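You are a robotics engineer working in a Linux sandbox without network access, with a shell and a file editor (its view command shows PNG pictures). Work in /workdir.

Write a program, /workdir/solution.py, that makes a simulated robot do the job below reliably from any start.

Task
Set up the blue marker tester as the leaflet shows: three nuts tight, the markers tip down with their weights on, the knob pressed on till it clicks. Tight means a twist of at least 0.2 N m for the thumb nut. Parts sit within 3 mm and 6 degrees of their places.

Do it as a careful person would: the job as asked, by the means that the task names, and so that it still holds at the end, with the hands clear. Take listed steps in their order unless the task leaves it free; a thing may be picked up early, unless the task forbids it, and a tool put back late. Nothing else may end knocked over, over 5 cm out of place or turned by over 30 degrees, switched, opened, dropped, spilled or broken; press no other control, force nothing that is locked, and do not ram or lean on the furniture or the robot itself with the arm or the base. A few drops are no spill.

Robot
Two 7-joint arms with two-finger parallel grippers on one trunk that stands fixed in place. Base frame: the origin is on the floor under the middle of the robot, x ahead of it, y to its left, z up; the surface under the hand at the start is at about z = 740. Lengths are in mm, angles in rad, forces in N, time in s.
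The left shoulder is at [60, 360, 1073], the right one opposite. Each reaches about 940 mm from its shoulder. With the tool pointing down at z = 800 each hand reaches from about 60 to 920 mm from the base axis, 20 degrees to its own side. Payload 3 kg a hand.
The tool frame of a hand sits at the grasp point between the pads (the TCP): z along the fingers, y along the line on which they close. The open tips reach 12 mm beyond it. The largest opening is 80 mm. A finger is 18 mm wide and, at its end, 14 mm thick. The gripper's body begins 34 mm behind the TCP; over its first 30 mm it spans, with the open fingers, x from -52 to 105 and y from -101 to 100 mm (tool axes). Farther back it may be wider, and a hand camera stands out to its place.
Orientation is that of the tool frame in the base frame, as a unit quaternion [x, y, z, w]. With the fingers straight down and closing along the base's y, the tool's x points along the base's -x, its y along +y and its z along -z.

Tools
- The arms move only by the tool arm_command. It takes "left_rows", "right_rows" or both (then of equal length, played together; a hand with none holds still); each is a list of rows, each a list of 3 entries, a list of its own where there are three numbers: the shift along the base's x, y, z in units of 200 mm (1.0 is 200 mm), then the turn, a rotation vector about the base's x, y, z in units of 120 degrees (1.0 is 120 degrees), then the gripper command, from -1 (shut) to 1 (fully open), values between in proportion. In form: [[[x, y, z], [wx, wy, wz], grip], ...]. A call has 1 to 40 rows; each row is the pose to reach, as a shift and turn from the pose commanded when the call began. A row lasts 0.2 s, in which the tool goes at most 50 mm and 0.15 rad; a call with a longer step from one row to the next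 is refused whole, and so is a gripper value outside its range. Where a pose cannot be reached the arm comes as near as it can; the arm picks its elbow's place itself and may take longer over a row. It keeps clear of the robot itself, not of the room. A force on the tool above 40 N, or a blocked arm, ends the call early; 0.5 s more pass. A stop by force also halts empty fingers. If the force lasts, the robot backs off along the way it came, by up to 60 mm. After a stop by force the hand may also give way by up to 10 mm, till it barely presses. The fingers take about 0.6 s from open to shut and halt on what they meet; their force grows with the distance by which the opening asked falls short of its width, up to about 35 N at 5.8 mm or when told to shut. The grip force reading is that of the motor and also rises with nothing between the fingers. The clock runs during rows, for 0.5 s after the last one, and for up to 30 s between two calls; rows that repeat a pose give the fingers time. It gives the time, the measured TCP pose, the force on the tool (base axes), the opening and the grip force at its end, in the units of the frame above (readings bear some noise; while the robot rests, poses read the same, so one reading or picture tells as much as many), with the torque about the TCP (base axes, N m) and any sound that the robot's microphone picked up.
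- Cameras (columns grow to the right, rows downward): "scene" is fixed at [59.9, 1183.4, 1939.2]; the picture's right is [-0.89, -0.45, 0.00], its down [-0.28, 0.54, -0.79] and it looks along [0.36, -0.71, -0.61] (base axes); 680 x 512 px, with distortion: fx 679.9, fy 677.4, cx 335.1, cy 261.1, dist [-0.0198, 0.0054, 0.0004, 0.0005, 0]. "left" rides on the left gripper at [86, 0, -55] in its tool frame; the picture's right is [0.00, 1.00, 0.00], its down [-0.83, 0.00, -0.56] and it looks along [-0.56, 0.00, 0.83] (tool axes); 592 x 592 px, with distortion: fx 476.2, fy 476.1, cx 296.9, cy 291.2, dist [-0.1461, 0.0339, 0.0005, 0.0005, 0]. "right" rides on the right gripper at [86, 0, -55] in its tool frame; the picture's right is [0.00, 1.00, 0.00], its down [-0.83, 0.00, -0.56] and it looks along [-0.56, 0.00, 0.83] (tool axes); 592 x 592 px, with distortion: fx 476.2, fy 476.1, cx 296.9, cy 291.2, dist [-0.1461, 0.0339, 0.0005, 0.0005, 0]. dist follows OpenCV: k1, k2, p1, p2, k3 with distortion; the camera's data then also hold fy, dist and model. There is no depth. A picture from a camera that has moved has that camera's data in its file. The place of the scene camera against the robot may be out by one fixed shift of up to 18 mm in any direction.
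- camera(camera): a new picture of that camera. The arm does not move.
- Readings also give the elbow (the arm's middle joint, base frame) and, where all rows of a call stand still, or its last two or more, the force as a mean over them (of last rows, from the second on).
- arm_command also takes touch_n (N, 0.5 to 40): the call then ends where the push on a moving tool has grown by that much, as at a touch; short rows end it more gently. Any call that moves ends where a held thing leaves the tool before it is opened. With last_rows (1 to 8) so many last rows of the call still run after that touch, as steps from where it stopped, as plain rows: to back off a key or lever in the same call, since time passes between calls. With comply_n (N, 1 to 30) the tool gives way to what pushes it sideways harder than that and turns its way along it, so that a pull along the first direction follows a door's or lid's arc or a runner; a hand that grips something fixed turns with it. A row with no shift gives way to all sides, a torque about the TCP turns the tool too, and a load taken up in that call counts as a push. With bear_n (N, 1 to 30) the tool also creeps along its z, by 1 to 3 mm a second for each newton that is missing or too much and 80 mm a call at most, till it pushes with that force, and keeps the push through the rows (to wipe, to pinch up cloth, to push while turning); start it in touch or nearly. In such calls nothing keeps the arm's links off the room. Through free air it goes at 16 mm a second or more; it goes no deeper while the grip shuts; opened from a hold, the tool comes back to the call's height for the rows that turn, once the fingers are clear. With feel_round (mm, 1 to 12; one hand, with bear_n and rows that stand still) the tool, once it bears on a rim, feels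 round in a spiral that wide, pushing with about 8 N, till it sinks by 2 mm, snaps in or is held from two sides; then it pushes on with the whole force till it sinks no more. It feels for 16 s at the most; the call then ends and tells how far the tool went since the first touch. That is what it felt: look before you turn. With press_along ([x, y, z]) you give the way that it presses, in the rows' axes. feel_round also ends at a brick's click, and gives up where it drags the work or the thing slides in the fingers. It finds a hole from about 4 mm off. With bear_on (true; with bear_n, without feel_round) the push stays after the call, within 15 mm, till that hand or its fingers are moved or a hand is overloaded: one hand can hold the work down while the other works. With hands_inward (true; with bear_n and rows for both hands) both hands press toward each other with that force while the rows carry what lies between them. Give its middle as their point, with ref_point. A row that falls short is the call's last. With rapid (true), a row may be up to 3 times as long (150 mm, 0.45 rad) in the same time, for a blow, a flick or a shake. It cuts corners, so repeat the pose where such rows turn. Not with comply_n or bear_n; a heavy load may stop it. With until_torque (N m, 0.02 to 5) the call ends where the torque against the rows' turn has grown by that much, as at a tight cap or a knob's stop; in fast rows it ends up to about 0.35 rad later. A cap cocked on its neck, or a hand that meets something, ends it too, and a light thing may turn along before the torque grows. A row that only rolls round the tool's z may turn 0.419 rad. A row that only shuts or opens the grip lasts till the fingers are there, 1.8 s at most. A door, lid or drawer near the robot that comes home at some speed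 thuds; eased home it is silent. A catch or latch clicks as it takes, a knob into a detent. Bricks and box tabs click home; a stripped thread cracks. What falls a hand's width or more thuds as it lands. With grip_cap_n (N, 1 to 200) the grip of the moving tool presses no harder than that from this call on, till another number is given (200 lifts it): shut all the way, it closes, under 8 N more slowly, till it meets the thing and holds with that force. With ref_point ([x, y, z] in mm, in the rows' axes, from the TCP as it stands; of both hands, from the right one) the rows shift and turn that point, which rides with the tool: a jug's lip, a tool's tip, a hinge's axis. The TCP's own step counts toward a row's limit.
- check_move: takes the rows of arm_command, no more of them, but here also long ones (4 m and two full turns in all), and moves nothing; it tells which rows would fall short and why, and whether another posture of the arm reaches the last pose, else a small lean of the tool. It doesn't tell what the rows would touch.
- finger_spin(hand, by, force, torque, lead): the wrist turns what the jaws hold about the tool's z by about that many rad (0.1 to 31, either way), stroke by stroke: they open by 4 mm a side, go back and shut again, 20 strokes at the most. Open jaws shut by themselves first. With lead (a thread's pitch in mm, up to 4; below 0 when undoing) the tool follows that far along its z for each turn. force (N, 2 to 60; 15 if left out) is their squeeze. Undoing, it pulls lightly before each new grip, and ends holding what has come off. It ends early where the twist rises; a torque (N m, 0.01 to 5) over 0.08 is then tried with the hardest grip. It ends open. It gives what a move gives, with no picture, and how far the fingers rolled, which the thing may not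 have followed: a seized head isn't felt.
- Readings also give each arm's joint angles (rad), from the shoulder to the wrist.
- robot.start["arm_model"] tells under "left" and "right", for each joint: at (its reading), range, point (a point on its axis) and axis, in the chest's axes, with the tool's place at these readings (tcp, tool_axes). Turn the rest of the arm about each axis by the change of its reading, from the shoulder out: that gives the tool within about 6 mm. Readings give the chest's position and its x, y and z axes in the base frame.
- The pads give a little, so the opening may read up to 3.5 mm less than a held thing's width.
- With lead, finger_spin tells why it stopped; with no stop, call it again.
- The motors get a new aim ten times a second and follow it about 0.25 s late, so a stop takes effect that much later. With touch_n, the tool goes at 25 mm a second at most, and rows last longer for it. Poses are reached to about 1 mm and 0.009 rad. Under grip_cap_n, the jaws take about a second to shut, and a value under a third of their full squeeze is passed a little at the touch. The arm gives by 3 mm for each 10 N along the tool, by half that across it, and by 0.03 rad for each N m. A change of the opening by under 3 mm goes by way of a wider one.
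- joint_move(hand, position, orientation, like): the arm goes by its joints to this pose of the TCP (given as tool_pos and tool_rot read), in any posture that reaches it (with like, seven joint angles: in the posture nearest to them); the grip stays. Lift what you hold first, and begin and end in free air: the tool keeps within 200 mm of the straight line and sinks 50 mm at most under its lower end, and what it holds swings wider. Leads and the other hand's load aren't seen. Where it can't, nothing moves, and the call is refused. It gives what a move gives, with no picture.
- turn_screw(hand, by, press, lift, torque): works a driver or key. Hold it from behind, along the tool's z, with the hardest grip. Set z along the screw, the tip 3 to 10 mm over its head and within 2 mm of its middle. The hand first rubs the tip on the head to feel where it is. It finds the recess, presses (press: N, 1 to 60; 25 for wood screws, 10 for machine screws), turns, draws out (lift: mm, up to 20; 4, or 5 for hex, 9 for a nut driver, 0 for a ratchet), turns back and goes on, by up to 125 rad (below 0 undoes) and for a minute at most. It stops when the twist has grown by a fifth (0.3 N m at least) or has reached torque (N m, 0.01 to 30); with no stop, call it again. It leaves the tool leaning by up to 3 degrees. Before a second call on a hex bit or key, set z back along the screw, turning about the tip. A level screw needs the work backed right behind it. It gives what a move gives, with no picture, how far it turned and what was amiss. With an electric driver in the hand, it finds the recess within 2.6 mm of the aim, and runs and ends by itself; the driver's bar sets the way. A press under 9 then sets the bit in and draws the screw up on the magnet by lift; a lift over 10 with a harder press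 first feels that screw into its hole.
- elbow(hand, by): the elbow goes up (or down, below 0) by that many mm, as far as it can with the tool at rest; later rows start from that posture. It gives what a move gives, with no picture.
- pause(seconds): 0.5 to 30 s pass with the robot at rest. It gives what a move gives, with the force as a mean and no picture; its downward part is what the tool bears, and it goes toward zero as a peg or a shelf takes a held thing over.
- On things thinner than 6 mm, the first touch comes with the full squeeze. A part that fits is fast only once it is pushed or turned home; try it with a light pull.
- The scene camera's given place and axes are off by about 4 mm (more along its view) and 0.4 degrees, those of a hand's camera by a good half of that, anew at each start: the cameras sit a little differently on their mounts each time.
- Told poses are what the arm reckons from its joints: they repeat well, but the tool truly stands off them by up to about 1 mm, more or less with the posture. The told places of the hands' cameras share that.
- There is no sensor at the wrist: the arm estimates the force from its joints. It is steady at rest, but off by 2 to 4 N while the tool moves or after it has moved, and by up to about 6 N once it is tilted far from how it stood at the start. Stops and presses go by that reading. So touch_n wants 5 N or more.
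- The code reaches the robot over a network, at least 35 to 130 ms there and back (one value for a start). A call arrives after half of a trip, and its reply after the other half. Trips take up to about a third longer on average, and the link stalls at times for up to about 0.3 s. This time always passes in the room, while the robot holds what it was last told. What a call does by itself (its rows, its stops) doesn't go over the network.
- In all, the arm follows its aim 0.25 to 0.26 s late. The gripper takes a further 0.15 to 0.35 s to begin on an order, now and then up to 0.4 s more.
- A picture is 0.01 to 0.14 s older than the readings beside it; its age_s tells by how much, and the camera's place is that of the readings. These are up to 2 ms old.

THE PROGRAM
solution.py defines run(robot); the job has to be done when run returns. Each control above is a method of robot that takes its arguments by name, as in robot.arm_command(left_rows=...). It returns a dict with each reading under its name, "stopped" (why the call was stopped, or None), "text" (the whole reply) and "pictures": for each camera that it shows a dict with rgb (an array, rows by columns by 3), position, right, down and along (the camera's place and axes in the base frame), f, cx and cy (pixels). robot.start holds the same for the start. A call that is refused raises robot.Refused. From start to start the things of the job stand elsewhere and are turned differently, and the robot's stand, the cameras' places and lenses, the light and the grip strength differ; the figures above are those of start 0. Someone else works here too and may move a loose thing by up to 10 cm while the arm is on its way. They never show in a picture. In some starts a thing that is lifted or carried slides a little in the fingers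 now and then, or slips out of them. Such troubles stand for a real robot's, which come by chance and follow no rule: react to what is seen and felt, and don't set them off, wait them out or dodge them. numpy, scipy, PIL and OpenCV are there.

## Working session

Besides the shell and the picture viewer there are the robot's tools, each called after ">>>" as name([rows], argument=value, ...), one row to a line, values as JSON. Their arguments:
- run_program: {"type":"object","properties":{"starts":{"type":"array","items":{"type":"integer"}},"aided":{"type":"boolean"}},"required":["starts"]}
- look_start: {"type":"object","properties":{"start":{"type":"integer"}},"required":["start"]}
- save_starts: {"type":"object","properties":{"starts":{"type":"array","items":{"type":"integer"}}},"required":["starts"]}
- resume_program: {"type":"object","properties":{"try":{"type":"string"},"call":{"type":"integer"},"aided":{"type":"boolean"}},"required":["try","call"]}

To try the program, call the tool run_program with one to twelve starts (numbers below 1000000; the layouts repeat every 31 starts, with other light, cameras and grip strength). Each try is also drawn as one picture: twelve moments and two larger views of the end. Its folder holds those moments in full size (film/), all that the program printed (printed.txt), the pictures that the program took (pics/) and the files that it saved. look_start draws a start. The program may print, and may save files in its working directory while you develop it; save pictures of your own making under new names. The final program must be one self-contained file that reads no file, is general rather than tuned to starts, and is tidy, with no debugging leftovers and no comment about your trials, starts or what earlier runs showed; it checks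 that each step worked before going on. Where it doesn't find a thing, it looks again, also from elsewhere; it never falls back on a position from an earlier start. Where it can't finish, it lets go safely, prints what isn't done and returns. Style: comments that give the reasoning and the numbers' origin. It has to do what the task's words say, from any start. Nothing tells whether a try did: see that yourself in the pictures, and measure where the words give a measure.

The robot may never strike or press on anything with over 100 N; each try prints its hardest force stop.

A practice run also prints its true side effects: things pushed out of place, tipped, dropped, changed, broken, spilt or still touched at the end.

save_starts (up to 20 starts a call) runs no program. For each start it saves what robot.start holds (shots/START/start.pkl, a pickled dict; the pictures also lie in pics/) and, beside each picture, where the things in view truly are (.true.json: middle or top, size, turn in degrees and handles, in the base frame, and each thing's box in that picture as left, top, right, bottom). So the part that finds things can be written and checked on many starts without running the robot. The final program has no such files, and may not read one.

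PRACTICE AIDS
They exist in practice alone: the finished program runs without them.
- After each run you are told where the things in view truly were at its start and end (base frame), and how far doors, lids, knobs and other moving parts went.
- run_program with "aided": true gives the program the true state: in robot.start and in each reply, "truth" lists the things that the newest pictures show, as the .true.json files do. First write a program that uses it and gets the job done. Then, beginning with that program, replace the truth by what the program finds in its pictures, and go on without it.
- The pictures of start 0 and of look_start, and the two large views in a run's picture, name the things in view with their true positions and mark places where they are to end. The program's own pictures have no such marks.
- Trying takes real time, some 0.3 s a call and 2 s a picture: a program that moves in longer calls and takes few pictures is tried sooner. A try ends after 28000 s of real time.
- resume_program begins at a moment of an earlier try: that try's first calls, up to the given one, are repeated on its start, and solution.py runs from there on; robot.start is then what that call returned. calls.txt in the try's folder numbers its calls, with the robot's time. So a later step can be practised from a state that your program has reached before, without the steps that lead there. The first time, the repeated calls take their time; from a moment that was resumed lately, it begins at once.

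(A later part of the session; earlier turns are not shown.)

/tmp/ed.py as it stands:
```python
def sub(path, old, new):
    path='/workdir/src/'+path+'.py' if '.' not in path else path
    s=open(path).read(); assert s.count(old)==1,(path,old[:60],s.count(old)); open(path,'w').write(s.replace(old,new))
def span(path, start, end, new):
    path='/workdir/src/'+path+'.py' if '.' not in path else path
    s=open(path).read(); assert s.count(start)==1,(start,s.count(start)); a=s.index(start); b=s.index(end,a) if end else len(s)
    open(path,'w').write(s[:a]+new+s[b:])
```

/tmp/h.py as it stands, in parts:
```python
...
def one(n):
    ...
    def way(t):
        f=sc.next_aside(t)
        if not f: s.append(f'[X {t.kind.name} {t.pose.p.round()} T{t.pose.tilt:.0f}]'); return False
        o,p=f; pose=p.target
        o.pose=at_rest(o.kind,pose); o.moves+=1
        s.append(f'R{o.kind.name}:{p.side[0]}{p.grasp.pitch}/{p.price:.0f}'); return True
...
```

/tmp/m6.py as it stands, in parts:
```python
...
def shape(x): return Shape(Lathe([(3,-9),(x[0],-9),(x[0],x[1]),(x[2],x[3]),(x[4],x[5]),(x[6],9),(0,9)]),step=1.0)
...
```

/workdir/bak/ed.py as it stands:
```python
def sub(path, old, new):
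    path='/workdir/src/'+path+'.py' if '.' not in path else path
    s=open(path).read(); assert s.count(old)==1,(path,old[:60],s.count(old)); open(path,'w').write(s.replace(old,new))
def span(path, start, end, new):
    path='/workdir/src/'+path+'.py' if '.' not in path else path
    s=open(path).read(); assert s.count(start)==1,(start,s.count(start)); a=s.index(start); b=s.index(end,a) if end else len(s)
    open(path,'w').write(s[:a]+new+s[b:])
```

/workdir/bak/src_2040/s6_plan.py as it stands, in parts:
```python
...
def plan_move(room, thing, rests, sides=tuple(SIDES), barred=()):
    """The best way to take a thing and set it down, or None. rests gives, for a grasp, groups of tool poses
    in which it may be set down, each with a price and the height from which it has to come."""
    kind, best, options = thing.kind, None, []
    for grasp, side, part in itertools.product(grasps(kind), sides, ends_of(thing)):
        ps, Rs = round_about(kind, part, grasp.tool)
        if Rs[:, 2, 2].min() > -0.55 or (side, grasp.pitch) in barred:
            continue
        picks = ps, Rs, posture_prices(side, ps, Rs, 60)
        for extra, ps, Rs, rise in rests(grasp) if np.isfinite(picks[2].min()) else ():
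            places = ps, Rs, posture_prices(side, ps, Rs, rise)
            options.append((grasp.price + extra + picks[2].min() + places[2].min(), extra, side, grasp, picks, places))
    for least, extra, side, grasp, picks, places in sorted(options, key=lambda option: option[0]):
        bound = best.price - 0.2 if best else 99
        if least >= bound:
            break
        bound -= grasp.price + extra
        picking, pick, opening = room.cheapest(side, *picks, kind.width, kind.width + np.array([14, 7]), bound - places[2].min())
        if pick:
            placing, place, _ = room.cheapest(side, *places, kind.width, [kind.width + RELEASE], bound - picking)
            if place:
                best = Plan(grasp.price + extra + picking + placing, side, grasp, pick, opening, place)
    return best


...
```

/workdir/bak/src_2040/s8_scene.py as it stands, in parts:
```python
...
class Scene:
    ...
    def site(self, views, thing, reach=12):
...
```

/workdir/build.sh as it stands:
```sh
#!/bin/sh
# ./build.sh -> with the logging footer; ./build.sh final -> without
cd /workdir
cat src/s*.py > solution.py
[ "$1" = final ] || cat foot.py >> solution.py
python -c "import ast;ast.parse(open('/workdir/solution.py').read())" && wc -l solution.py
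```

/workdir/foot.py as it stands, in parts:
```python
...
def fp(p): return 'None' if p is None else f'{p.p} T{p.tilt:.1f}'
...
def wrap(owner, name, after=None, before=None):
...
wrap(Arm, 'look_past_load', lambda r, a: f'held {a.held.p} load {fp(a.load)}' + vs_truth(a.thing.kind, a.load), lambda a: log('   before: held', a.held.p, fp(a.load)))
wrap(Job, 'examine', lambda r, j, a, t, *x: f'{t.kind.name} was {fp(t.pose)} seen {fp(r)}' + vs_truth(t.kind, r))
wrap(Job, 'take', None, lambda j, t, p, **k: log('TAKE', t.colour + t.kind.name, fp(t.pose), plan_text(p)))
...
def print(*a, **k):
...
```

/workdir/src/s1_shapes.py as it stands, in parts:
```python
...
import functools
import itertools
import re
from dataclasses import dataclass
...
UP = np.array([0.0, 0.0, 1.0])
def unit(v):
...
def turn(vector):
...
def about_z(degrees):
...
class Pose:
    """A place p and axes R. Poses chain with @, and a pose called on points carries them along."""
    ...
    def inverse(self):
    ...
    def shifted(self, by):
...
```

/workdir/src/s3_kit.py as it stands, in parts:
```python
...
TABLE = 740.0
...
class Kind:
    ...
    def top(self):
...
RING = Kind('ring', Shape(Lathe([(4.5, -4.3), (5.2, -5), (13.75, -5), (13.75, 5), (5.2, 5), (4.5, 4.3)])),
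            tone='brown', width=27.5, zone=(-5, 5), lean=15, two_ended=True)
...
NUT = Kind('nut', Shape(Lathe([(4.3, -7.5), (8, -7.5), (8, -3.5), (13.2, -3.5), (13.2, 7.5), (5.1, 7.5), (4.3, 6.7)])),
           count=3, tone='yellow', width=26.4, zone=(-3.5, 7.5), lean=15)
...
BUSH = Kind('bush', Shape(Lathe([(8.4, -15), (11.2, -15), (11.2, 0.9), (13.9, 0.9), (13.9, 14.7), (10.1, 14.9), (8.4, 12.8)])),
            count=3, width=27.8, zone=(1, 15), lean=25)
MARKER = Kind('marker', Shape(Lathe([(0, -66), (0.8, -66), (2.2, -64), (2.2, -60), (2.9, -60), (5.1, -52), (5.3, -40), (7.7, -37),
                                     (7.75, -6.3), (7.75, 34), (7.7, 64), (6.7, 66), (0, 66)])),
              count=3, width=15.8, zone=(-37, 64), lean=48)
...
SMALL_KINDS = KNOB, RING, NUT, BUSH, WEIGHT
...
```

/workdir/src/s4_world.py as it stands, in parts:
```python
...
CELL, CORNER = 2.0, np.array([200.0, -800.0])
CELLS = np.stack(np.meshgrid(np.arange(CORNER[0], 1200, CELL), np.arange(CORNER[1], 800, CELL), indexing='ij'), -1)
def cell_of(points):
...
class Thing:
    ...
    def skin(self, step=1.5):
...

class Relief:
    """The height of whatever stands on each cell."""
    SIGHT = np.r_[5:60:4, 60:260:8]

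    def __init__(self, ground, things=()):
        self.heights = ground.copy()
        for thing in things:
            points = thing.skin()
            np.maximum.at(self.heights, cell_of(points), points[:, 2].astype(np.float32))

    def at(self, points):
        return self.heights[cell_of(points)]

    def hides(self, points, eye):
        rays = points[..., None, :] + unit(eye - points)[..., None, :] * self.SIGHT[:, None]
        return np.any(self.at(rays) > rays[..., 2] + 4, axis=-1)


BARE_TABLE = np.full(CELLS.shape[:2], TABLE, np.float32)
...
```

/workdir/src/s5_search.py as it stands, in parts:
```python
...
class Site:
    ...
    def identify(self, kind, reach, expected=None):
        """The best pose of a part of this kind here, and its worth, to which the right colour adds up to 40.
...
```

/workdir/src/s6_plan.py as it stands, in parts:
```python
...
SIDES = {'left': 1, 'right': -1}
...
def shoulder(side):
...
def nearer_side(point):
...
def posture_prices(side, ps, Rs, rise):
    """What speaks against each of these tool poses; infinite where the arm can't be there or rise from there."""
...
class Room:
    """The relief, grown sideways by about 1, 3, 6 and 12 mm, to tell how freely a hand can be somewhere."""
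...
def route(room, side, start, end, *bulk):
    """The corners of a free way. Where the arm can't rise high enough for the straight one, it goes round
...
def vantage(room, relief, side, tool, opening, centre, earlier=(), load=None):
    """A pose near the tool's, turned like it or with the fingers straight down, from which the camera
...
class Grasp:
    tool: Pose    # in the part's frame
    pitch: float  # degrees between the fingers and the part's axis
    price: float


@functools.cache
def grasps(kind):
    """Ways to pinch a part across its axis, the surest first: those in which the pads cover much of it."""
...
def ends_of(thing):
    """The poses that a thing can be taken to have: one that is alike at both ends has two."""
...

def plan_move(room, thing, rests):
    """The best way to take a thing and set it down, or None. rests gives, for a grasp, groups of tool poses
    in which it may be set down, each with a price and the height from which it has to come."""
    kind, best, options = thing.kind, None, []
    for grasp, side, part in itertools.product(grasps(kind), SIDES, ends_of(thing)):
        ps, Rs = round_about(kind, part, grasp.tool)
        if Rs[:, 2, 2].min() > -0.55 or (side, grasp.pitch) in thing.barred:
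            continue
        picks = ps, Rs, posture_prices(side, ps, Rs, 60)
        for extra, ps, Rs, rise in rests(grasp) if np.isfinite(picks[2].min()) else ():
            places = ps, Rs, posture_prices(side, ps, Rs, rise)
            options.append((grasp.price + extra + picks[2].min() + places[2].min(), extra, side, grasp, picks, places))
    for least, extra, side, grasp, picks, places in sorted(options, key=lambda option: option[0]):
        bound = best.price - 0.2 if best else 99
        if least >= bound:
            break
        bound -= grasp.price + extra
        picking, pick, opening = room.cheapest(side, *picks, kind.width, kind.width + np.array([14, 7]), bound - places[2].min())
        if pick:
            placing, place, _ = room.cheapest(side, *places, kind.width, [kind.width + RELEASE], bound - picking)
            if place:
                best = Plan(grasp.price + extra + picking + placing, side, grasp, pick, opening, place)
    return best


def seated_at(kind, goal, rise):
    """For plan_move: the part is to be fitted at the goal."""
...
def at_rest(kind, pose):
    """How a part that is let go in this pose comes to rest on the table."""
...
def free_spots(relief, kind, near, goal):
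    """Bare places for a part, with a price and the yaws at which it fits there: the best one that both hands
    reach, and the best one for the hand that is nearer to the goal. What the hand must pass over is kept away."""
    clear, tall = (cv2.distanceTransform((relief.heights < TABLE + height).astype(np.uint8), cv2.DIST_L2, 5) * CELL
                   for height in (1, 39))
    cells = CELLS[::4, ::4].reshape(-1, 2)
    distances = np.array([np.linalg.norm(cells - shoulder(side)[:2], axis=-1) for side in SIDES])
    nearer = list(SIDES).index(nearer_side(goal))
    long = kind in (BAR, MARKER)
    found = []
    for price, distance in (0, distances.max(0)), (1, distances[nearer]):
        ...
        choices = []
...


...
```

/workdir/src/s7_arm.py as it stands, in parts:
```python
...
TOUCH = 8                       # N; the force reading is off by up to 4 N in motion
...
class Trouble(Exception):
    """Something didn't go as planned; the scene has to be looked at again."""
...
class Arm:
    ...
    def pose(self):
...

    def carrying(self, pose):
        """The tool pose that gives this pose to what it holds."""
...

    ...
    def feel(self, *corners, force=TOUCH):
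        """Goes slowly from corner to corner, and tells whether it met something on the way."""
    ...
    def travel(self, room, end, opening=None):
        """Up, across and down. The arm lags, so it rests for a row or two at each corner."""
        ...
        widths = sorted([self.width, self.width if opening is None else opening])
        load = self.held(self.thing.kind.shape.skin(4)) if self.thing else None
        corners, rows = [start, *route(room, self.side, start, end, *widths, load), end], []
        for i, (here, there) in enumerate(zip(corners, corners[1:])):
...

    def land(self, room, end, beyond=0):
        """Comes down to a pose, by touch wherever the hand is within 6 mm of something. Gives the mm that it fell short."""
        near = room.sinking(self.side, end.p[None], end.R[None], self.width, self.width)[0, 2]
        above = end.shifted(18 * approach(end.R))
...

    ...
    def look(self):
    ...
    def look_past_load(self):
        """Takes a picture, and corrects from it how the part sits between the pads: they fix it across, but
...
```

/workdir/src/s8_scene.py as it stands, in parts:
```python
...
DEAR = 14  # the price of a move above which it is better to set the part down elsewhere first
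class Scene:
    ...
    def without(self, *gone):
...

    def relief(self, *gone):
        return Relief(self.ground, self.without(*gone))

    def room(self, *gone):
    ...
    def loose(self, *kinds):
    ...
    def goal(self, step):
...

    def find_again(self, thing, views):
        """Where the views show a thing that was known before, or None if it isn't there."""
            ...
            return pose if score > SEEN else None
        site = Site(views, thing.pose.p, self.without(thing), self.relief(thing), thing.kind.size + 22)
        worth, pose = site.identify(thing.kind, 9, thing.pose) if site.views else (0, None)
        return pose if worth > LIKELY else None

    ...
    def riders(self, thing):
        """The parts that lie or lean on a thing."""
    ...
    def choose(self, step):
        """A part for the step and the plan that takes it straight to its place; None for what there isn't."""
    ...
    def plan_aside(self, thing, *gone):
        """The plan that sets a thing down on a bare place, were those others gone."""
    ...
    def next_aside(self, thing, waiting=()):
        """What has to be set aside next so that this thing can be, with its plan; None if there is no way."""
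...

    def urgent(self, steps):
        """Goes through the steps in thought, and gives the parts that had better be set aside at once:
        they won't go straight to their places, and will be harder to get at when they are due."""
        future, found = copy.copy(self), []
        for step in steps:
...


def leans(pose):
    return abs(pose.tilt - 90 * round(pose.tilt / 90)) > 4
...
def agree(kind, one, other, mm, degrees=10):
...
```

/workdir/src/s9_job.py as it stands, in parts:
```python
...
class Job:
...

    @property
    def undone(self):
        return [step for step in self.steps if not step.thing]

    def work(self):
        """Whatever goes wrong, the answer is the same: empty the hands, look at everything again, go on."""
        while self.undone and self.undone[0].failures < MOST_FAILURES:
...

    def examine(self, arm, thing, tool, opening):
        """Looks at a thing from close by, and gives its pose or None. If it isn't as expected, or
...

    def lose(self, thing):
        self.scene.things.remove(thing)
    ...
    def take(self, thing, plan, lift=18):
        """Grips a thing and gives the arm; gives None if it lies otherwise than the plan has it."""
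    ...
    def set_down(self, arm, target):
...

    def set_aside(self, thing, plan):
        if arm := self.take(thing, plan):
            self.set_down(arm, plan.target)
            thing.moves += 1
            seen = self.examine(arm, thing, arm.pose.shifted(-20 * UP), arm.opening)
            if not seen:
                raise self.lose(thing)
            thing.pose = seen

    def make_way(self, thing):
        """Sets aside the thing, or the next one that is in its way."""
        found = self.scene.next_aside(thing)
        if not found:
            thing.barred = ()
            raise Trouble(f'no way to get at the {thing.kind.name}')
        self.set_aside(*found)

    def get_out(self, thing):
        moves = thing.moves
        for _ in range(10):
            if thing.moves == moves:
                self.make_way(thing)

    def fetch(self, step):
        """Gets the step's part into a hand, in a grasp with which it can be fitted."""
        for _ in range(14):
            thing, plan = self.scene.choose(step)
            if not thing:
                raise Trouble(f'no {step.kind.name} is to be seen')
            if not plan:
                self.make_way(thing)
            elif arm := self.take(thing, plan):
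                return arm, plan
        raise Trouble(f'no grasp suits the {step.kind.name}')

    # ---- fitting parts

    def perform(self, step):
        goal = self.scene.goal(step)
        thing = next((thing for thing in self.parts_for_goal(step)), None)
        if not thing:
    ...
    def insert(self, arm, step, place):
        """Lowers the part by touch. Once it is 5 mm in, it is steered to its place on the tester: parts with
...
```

```bash
cd /workdir && export OMP_NUM_THREADS=1 && cat > /tmp/e1.py <<'EOF'
import sys; sys.path.insert(0,'/tmp')
from ed import *
sub('s1_shapes', "import itertools\n", "import heapq\nimport itertools\n")
sub('s4_world' if 'class Relief' in open('/workdir/src/s4_world.py').read() else 's2_vision', '''        return self.heights[cell_of(points)]

''', '''        return self.heights[cell_of(points)]

    def clearance(self, z):
        """Per cell, the mm to the nearest thing that reaches above this height."""
        return cv2.distanceTransform((self.heights < z).astype(np.uint8), cv2.DIST_L2, 5) * CELL

''')
sub('s6_plan', '''    clear, tall = (cv2.distanceTransform((relief.heights < TABLE + height).astype(np.uint8), cv2.DIST_L2, 5) * CELL
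                   for height in (1, 39))
''', '''    clear, tall = relief.clearance(TABLE + 1), relief.clearance(TABLE + 39)
''')
sub('s6_plan', "def plan_move(room, thing, rests):", "def plan_move(room, thing, rests, sides=SIDES):")
sub('s6_plan', "itertools.product(grasps(kind), SIDES, ends_of(thing))", "itertools.product(grasps(kind), sides, ends_of(thing))")
open('/workdir/src/s6_plan.py','a').write('''

# ---------------------------------------------------------------- raking

class Rake:
    """A marker in the hand reaches 110 mm beyond the fingers, into gaps and over the rack. It hooks a part
    by its hole or pushes it from behind. held: the marker's pose in the tool frame."""
    WAYS = np.array([about_z(angle)[:2, 0] for angle in range(0, 360, 15)])
    BACKLASH = 2.5  # mm that the marker goes before it meets the part

    def __init__(self, relief, side, held, thing):
        self.side, self.room, self.start = side, Room(relief), thing.pose.p[:2]
        kind, floor = thing.kind, thing.skin(4)[:, 2].min()
        hooks = kind in (RING, NUT, BUSH) and not 25 < thing.pose.tilt < 155
        # The marker's nose is 5.3 mm in radius. A pushed part veers off, so it is looked at after 30 mm.
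        self.behind = 0 if hooks else kind.width / 2 + 5.3 + self.BACKLASH
        self.lengths = (14, 40, 80) if hooks else (12, 20, 30)
        self.height = floor + (7 if hooks and kind is NUT else 3.5)
        self.gaps = relief.clearance(floor + 2) - kind.width / 2
        near = np.min([np.linalg.norm(CELLS - shoulder(side)[:2], axis=-1) for side in SIDES], axis=0)
        open_ground = (self.gaps > 17) & (relief.clearance(TABLE + 39) > 60) & (near < 780)
        self.distances = cv2.distanceTransform((~open_ground).astype(np.uint8), cv2.DIST_L2, 5) * CELL
        slants = np.repeat([0, 12], 24)
        tools = [Pose(R=about_z(15 * i) @ turn([0, np.radians(slant), 0])) @ Pose(-MARKER.bottom * UP) @ held.inverse()
                 for i, slant in enumerate(slants)]
        self.ps, self.Rs = np.array([tool.p for tool in tools]), np.array([tool.R for tool in tools])
        self.extras, self.load = slants * (0.25 if hooks else 0.7), held(MARKER.shape.skin(4))
        self.prices = functools.cache(self.prices_at)

    def prices_at(self, x, y):
        """What speaks against each way of holding the marker with its tip here."""
        ps = self.ps + [x, y, self.height]
        prices = self.extras + posture_prices(self.side, ps, self.Rs, 40)
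        able = np.isfinite(prices)
        if able.any():
            sinking = self.room.sinking(self.side, ps[able], self.Rs[able], MARKER.width, MARKER.width, self.load, every=3)
            prices[able] += Room.PRICES[(sinking <= 0).sum(1)]
        return prices

    def tips(self, start, end):
        way = unit(np.subtract(end, start))
        return start - way * self.behind, end - way * (self.behind - self.BACKLASH)

    def plan(self):
        """Searches for the cheapest strokes that take the part to open ground. Gives the tool poses at the
        ends of the first one and the part's place after it, or None."""
        steps = np.arange(2, self.lengths[-1] + 1, 2)
        queue, done = [(0, 0, (tuple(self.start),), None)], set()
        while queue and len(done) < 1500:
            _, spent, places, first = heapq.heappop(queue)
            here = np.array(places[-1])
            if tuple(here // 4) in done:
                continue
            if len(places) > 1:
                tips = self.tips(places[-2], here)
                prices = np.max([self.prices(*np.round(tip / 2) * 2) for tip in np.linspace(*tips, 3)], axis=0)
                i = np.argmin(prices)
                if np.isinf(prices[i]):
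                    continue
                spent += prices[i] / 5
                first = first or (*(Pose(self.ps[i] + [*tip, self.height], self.Rs[i]) for tip in tips), here)
                if not self.distances[cell_of(here)]:
                    return first
            done.add(tuple(here // 4))
            paths = here + self.WAYS[:, None] * steps[:, None]
            gaps = self.gaps[cell_of(paths)]
            # A part may graze a wall, and one that lies against or on something must move away from it.
            free = np.minimum.accumulate(gaps >= np.minimum(self.gaps[cell_of(here)] - 1 + 0.4 * steps, -1.5), axis=1)
            rubbing = np.cumsum(np.clip(4 - gaps, 0, 6), axis=1) / 40
            for way, length in itertools.product(range(len(self.WAYS)), self.lengths):
                if free[way, (k := length // 2 - 1)]:
                    price = spent + 3 + length / 50 + rubbing[way, k]
                    guess = 6 * self.distances[cell_of(paths[way, k])] / self.lengths[-1]
                    heapq.heappush(queue, (price + guess, price, (*places, tuple(paths[way, k])), first))
        return None
''')
sub('s8_scene', '''    def relief(self, *gone):''', '''    def less(self, *gone):
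        """The scene as it would be without some things."""
        other = copy.copy(self)
        other.things = self.without(*gone)
        return other

    def relief(self, *gone):''')
sub('s8_scene', '''    def urgent(self, steps):''', '''    def choose_rake(self, thing):
        """A marker and the plan to take it, such that it can rake this thing out; None if there is no way.
        The hand leans outward for reach, with its camera on top."""
        if thing.kind not in SMALL_KINDS or self.riders(thing):
            return None
        sides = sorted(SIDES, key=lambda side: side != nearer_side(thing.pose.p))
        markers = sorted(self.loose(MARKER), key=lambda marker: np.linalg.norm(marker.pose.p - thing.pose.p))
        for side, pitch, marker in itertools.product(sides, (37, 20), markers):
            stay = seated_at(MARKER, marker.pose, 60)
            plan = plan_move(self.room(marker), marker,
                             lambda grasp: stay(grasp) * bool(grasp.pitch == pitch and grasp.tool.p[2] > 50), [side])
            if plan and Rake(self.relief(thing, marker), side, plan.grasp.tool.inverse(), thing).plan():
                return marker, plan
        return None

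    def urgent(self, steps):''')
span('s8_scene', "        future, found = copy.copy(self), []", "def leans(", '''        future, found = self, []
        for step in steps:
            thing, plan = future.choose(step)
            if thing and not plan:
                now, then = self.plan_aside(thing), future.plan_aside(thing)
                if not then or now and now.price + 1 < then.price:
                    found.append(thing)
            future = future.less(thing)
            future.things.append(Thing(step.kind, self.goal(step), fitted=True))
        return found


''')
sub('/tmp/h.py', '''        if not f: s.append''', '''        if not f or f[0].kind is MARKER:
            t1=time.time(); r=sc.choose_rake(t)
            if r:
                m,p=r; s.append(f'<{t.kind.name} {t.pose.p[:2].round()} {p.side[0]}{p.grasp.pitch}/{p.price:.0f} {time.time()-t1:.0f}s')
                for k in range(20):
                    a=sc.plan_aside(t)
                    if a and a.price<DEAR+(t.pose.tilt>45)*20: break
                    st=Rake(sc.relief(t,m),p.side,p.grasp.tool.inverse(),t).plan()
                    if not st: s.append('STUCK'); return False
                    t.pose=at_rest(t.kind,Pose([*st[2],0],t.pose.R)); s.append(f'{st[2][0]:.0f},{st[2][1]:.0f}@{180-st[0].tilt:.0f}')
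                s.append(f'{time.time()-t1:.0f}s>'); return True
        if not f: s.append''')
EOF
python /tmp/e1.py; time timeout 570 python /tmp/h.py 4 7 12 15 19 21 22 25 29 30
```

```text
4: <ring [939. 262.] l37/8 0s 882,319@49 813,359@37 1s> Rring:l0/3 Rbar:r0/2 |9s| (l90/0) (l225/0) (r225/0) 13s
7: Rbar:l0/5 <bush [795.  38.] l37/8 1s 808,34@37 815,46@37 815,126@37 815,206@37 14s> Rbush:l0/2 |44s| (l90/0) (l225/0) (r225/0) 48s
15: <ring [803.  70.] l37/8 0s 813,60@37 813,-20@37 813,-100@37 3s> Rring:r-10/7 Rbush:r0/2 Rbar:r0/2 |13s| (l90/0) (l225/0) (r225/0) 17s
12: <weight [845.  75.] l37/8 0s 836,84@37 806,84@37 776,84@37 746,84@37 716,84@37 16s> Rweight:l10/12 |41s| (l90/0) (l225/0) Rnut:l6/1 (r225/0) Rbush:l90/20 Rbush:r-42/11 53s
21: Rring:r0/2 Rbar:l0/5 <weight [ 800. -213.] r37/7 0s 815,-239@37 815,-269@37 807,-298@37 792,-324@37 777,-350@37 5s> Rweight:r-90/30 |21s| (r90/0) (r225/0) Rnut:l-3/1 (r225/0) Rbush:l-15/12 Rweight:r-42/11 33s
19: Rnut:r-37/13 Rbar:r3/16 <weight [847. -22.] r37/12 1s 818,-14@37 788,-14@37 8s> Rweight:r-10/13 |42s| (r90/0) (r225/0) Rnut:l20/6 (r225/0) Rweight:l-3/1 Rweight:l-20/4 49s
25: Rbush:r0/0 Rbush:r-31/5 Rbar:r0/2 <nut [897.  80.] l37/10 0s 869,108@37 1s> Rnut:l-25/14 <weight [ 863. -303.] r37/8 0s 863,-333@37 856,-362@37 827,-369@37 797,-369@37 767,-369@37 738,-377@37 712,-392@37 683,-400@37 11s> Rweight:r-108/26 |35s| Rring:l-6/3 (r90/0) (r225/0) (r225/0) Rweight:l6/0 Rweight:r-42/12 45s
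29: <nut [888. 103.] l37/8 0s 867,180@37 1s> Rnut:l-25/6 |11s| (r90/0) (r225/0) (r225/0) Rbush:l0/1 15s
22: Rring:l0/2 Rbar:l0/3 Rbush:r37/7 <bush [859.  58.] l37/8 0s 859,72@37 859,152@37 859,232@37 824,252@37 810,252@37 796,252@37 782,252@37 768,252@37 754,252@37 740,252@37 728,245@37 718,235@37 706,228@37 692,228@37 678,228@37 664,228@37 676,221@37 662,221@37 658,235@37 662,221@37 39s> Rbush:l175/43 |96s| (r90/0) pillar:r-31/10 (l98/6) Rnut:l0/0 (r225/0) Rbush:l-133/33 Rbush:l-47/13 Rweight:r-90/22 Rweight:r-42/11 114s
30: <knob [ 771. -324.] r37/7 0s 750,-345@37 2s> Rknob:r-6/1 <ring [ 801. -123.] r37/7 0s 813,-130@37 813,-210@37 2s> Rring:r-10/12 |28s| (r90/0) (r225/0) (r225/0) Rweight:l-90/20 Rweight:l-42/11 42s
real	3m37.679s
user	7m6.777s
sys	0m0.502s
```

```bash
cd /workdir && export OMP_NUM_THREADS=1 && cat > /tmp/e1.py <<'EOF'
import sys; sys.path.insert(0,'/tmp')
from ed import *
sub('s6_plan', "    price: float\n    side: str\n", "    price: float\n    picking: float  # the pick's share of the price\n    side: str\n")
sub('s6_plan', "picking + placing, side,", "picking + placing, picking, side,")
sub('s6_plan', '''        self.distances = cv2.distanceTransform((~open_ground).astype(np.uint8), cv2.DIST_L2, 5) * CELL
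''', '''        self.distances = cv2.distanceTransform((~open_ground).astype(np.uint8), cv2.DIST_L2, 5) * CELL
        self.arrived = open_ground[cell_of(self.start)]
''')
sub('s8_scene', "    def find_again(self, thing, views):", "    def find_again(self, thing, views, reach=9):")
sub('s8_scene', '''thing.kind.size + 22)
        worth, pose = site.identify(thing.kind, 9, thing.pose)''', '''thing.kind.size + 13 + reach)
        worth, pose = site.identify(thing.kind, reach, thing.pose)''')
span('s9_job', "    def examine(", "    def lose(", '''    def examine(self, arm, thing, tool, opening=None, reach=9):
        """Looks at a thing from close by, and gives its pose or None. If it isn't as expected, or
        leans on something, a second picture from another side decides."""
        scene, views = self.scene.less(arm.thing), []
        room, relief = scene.room(), scene.relief(thing)
        top = thing.pose.p + max(thing.skin(4)[:, 2].max() - thing.pose.p[2] - 20, 0) * UP
        while len(views) < 2:
            arm.travel(room, vantage(room, relief, arm.side, tool, opening or arm.width, top, views, arm.bulk), opening)
            views.append(arm.look_past_load() if arm.thing else arm.look())
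            seen = scene.find_again(thing, views, reach)
            if seen and agree(thing.kind, seen, thing.pose, 4) and not leans(seen):
                break
        return seen

    def follow(self, arm, thing, tool, reach=9):
        """Notes where a thing that was just moved has come to."""
        seen = self.examine(arm, thing, tool, reach=reach)
        if not seen:
            raise self.lose(thing)
        thing.pose = seen

''')
span('s9_job', "    def set_aside(self", "    def get_out(", '''    def set_aside(self, thing, plan):
        if arm := self.take(thing, plan):
            self.set_down(arm, plan.target)
            thing.moves += 1
            self.follow(arm, thing, arm.pose.shifted(-20 * UP))

    def rake(self, thing, marker, plan):
        """Draws a part out with a marker, stroke by stroke, till a hand can get at it with room to spare."""
        arm = self.take(marker, plan)
        if not arm:
            return
        scene = self.scene.less(marker)
        rake = functools.partial(Rake, scene.relief(thing), arm.side)
        stroke = rake(arm.held, thing).plan()
        for _ in range(20):
            if not stroke:
                break
            self.follow(arm, thing, stroke[1].shifted(40 * UP), reach=24)
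            aside, task = self.scene.plan_aside(thing), rake(arm.held, thing)
            stroke = None if aside and (aside.picking < 7 or task.arrived) else task.plan()
            if stroke:
                start, end, place = stroke
                arm.travel(scene.room(), start.shifted(38 * UP))
                if not arm.feel(arm.pose, start):
                    arm.feel(start, end)
                    thing.pose, thing.barred = at_rest(thing.kind, Pose([*place, 0], thing.pose.R)), ()
                # Backing off first keeps the marker from dragging the part up with it.
                back = arm.pose.shifted(2 * unit(start.p - end.p))
                arm.feel(arm.pose, back, back.shifted(38 * UP), force=2 * TOUCH)
        arm.look_past_load()
        self.set_down(arm, arm.source)

    def make_way(self, thing):
        """Sets aside the thing or the next one that is in its way. Raking is better than laying markers down."""
        found = self.scene.next_aside(thing)
        if (not found or found[0].kind is MARKER or len(thing.barred) > 1) and (tool := self.scene.choose_rake(thing)):
            self.rake(thing, *tool)
        elif found:
            self.set_aside(*found)
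        else:
            thing.barred = ()
            raise Trouble(f'no way to get at the {thing.kind.name}')

''')
sub('s9_job', "seen = self.examine(arm, thing, arm.pose.shifted(-20 * UP), arm.opening)\n        if not seen:\n            raise self.lose(thing)\n        if not agree(step.kind, seen, goal, 4, 6):\n            thing.pose = seen\n",
 "self.follow(arm, thing, arm.pose.shifted(-20 * UP))\n        if not agree(step.kind, thing.pose, goal, 4, 6):\n")
sub('s7_arm', '''    def carrying(self, pose):''', '''    @property
    def bulk(self):
        """Points on what it holds, in the tool frame, or None."""
        return self.held(self.thing.kind.shape.skin(4)) if self.thing else None

    def carrying(self, pose):''')
sub('s7_arm', '''        load = self.held(self.thing.kind.shape.skin(4)) if self.thing else None
        corners, rows = [start, *route(room, self.side, start, end, *widths, load), end], []''', '''        corners, rows = [start, *route(room, self.side, start, end, *widths, self.bulk), end], []''')
sub('s7_arm', "self.width, self.width)[0, 2]", "self.width, self.width, self.bulk)[0, 2]")
sub('foot.py', "wrap(Job, 'examine', lambda r, j, a, t, *x:", "wrap(Rake, 'plan', lambda r, k: r and f'{fp(r[0])} -> {fp(r[1])} part to {r[2]}')\nwrap(Job, 'rake', None, lambda j, t, m, p: print('RAKE', t.kind.name, t.pose.p))\nwrap(Job, 'examine', lambda r, j, a, t, *x, **k:")
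sub('/tmp/h.py', '''                    if a and a.price<DEAR+(t.pose.tilt>45)*20: break
                    st=Rake(sc.relief(t,m),p.side,p.grasp.tool.inverse(),t).plan()
''', '''                    rk=Rake(sc.relief(t,m),p.side,p.grasp.tool.inverse(),t)
                    if a and (a.picking<7 or rk.arrived): break
                    st=rk.plan()
''')
EOF
python /tmp/e1.py; ./build.sh; grep -n "def follow" -B16 -A8 src/s9_job.py | head -5; sed -n '/def check/,/def tighten/p' src/s9_job.py;  time timeout 570 python /tmp/h.py 5 8 13 14 16 22
```

```text
2308 solution.py
89-        self.scene.take_stock([arm.view(*shot) for arm in shots for shot in shots[arm]])
90-
91-    def examine(self, arm, thing, tool, opening=None, reach=9):
92-        """Looks at a thing from close by, and gives its pose or None. If it isn't as expected, or
93-        leans on something, a second picture from another side decides."""
    def check(self, arm, step, thing, height):
        """Looks whether the part, now let go, sits where it should."""
        goal = thing.pose = self.scene.goal(step).shifted(height * UP)
        self.follow(arm, thing, arm.pose.shifted(-20 * UP))
        if not agree(step.kind, thing.pose, goal, 4, 6):
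            raise Trouble(f"{step.title} doesn't sit right")

    def tighten(self, step, nut):
5: <nut [870.  80.] l37/8 0s 813,137@37 1s> Rnut:l-3/1 Rbush:r3/2 |23s| (r90/0) (r225/0) (r225/0) 27s
8: Rnut:r0/0 Rbar:r10/9 <bush [723.  38.] l37/8 0s 711,31@37 697,31@37 617,31@37 14s> Rbush:r0/1 |57s| (l90/0) (l225/0) Rnut:l-3/2 (r225/0) 62s
13: Rbush:r0/0 Rnut:r0/0 Rbar:l0/3 Rmarker:r-55/15 Rbush:r42/16 <bush [897. 116.] l37/8 0s 862,136@37 2s> Rbush:l-15/6 |67s| (r90/0) (l225/0) (r225/0) marker:r-42/13 71s
14: Rbar:r0/14 <bush [874.  51.] l37/8 0s 834,120@37 2s> Rbush:l-10/2 |38s| (r90/0) (r225/0) Rnut:l0/0 (r225/0) Rweight:r-108/28 Rweight:r-42/11 55s
16: Rpillar:l-10/2 <ring [839.  79.] l37/8 0s 839,119@37 1s> Rring:l-10/5 Rweight:l-42/14 Rbar:r0/3 Rweight:r3/4 |37s| (r90/0) (r225/0) Rnut:l0/0 (r225/0) Rbush:l0/0 43s
22: Rring:l0/2 Rbar:l0/3 Rbush:r37/7 <bush [859.  58.] l37/8 0s 859,72@37 859,152@37 859,232@37 5s> Rbush:l175/45 |36s| (r90/0) pillar:r-31/10 (l98/6) Rnut:l0/0 (r225/0) Rbush:l-133/33 Rbush:l-42/12 Rweight:r-90/22 Rweight:r-42/11 54s
real	2m51.181s
user	5m9.648s
sys	0m0.303s
```

```bash
cd /workdir
cp -r src bak/src_0100; cp /tmp/h.py /tmp/ed.py bak/
```

```text
(no output)
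```

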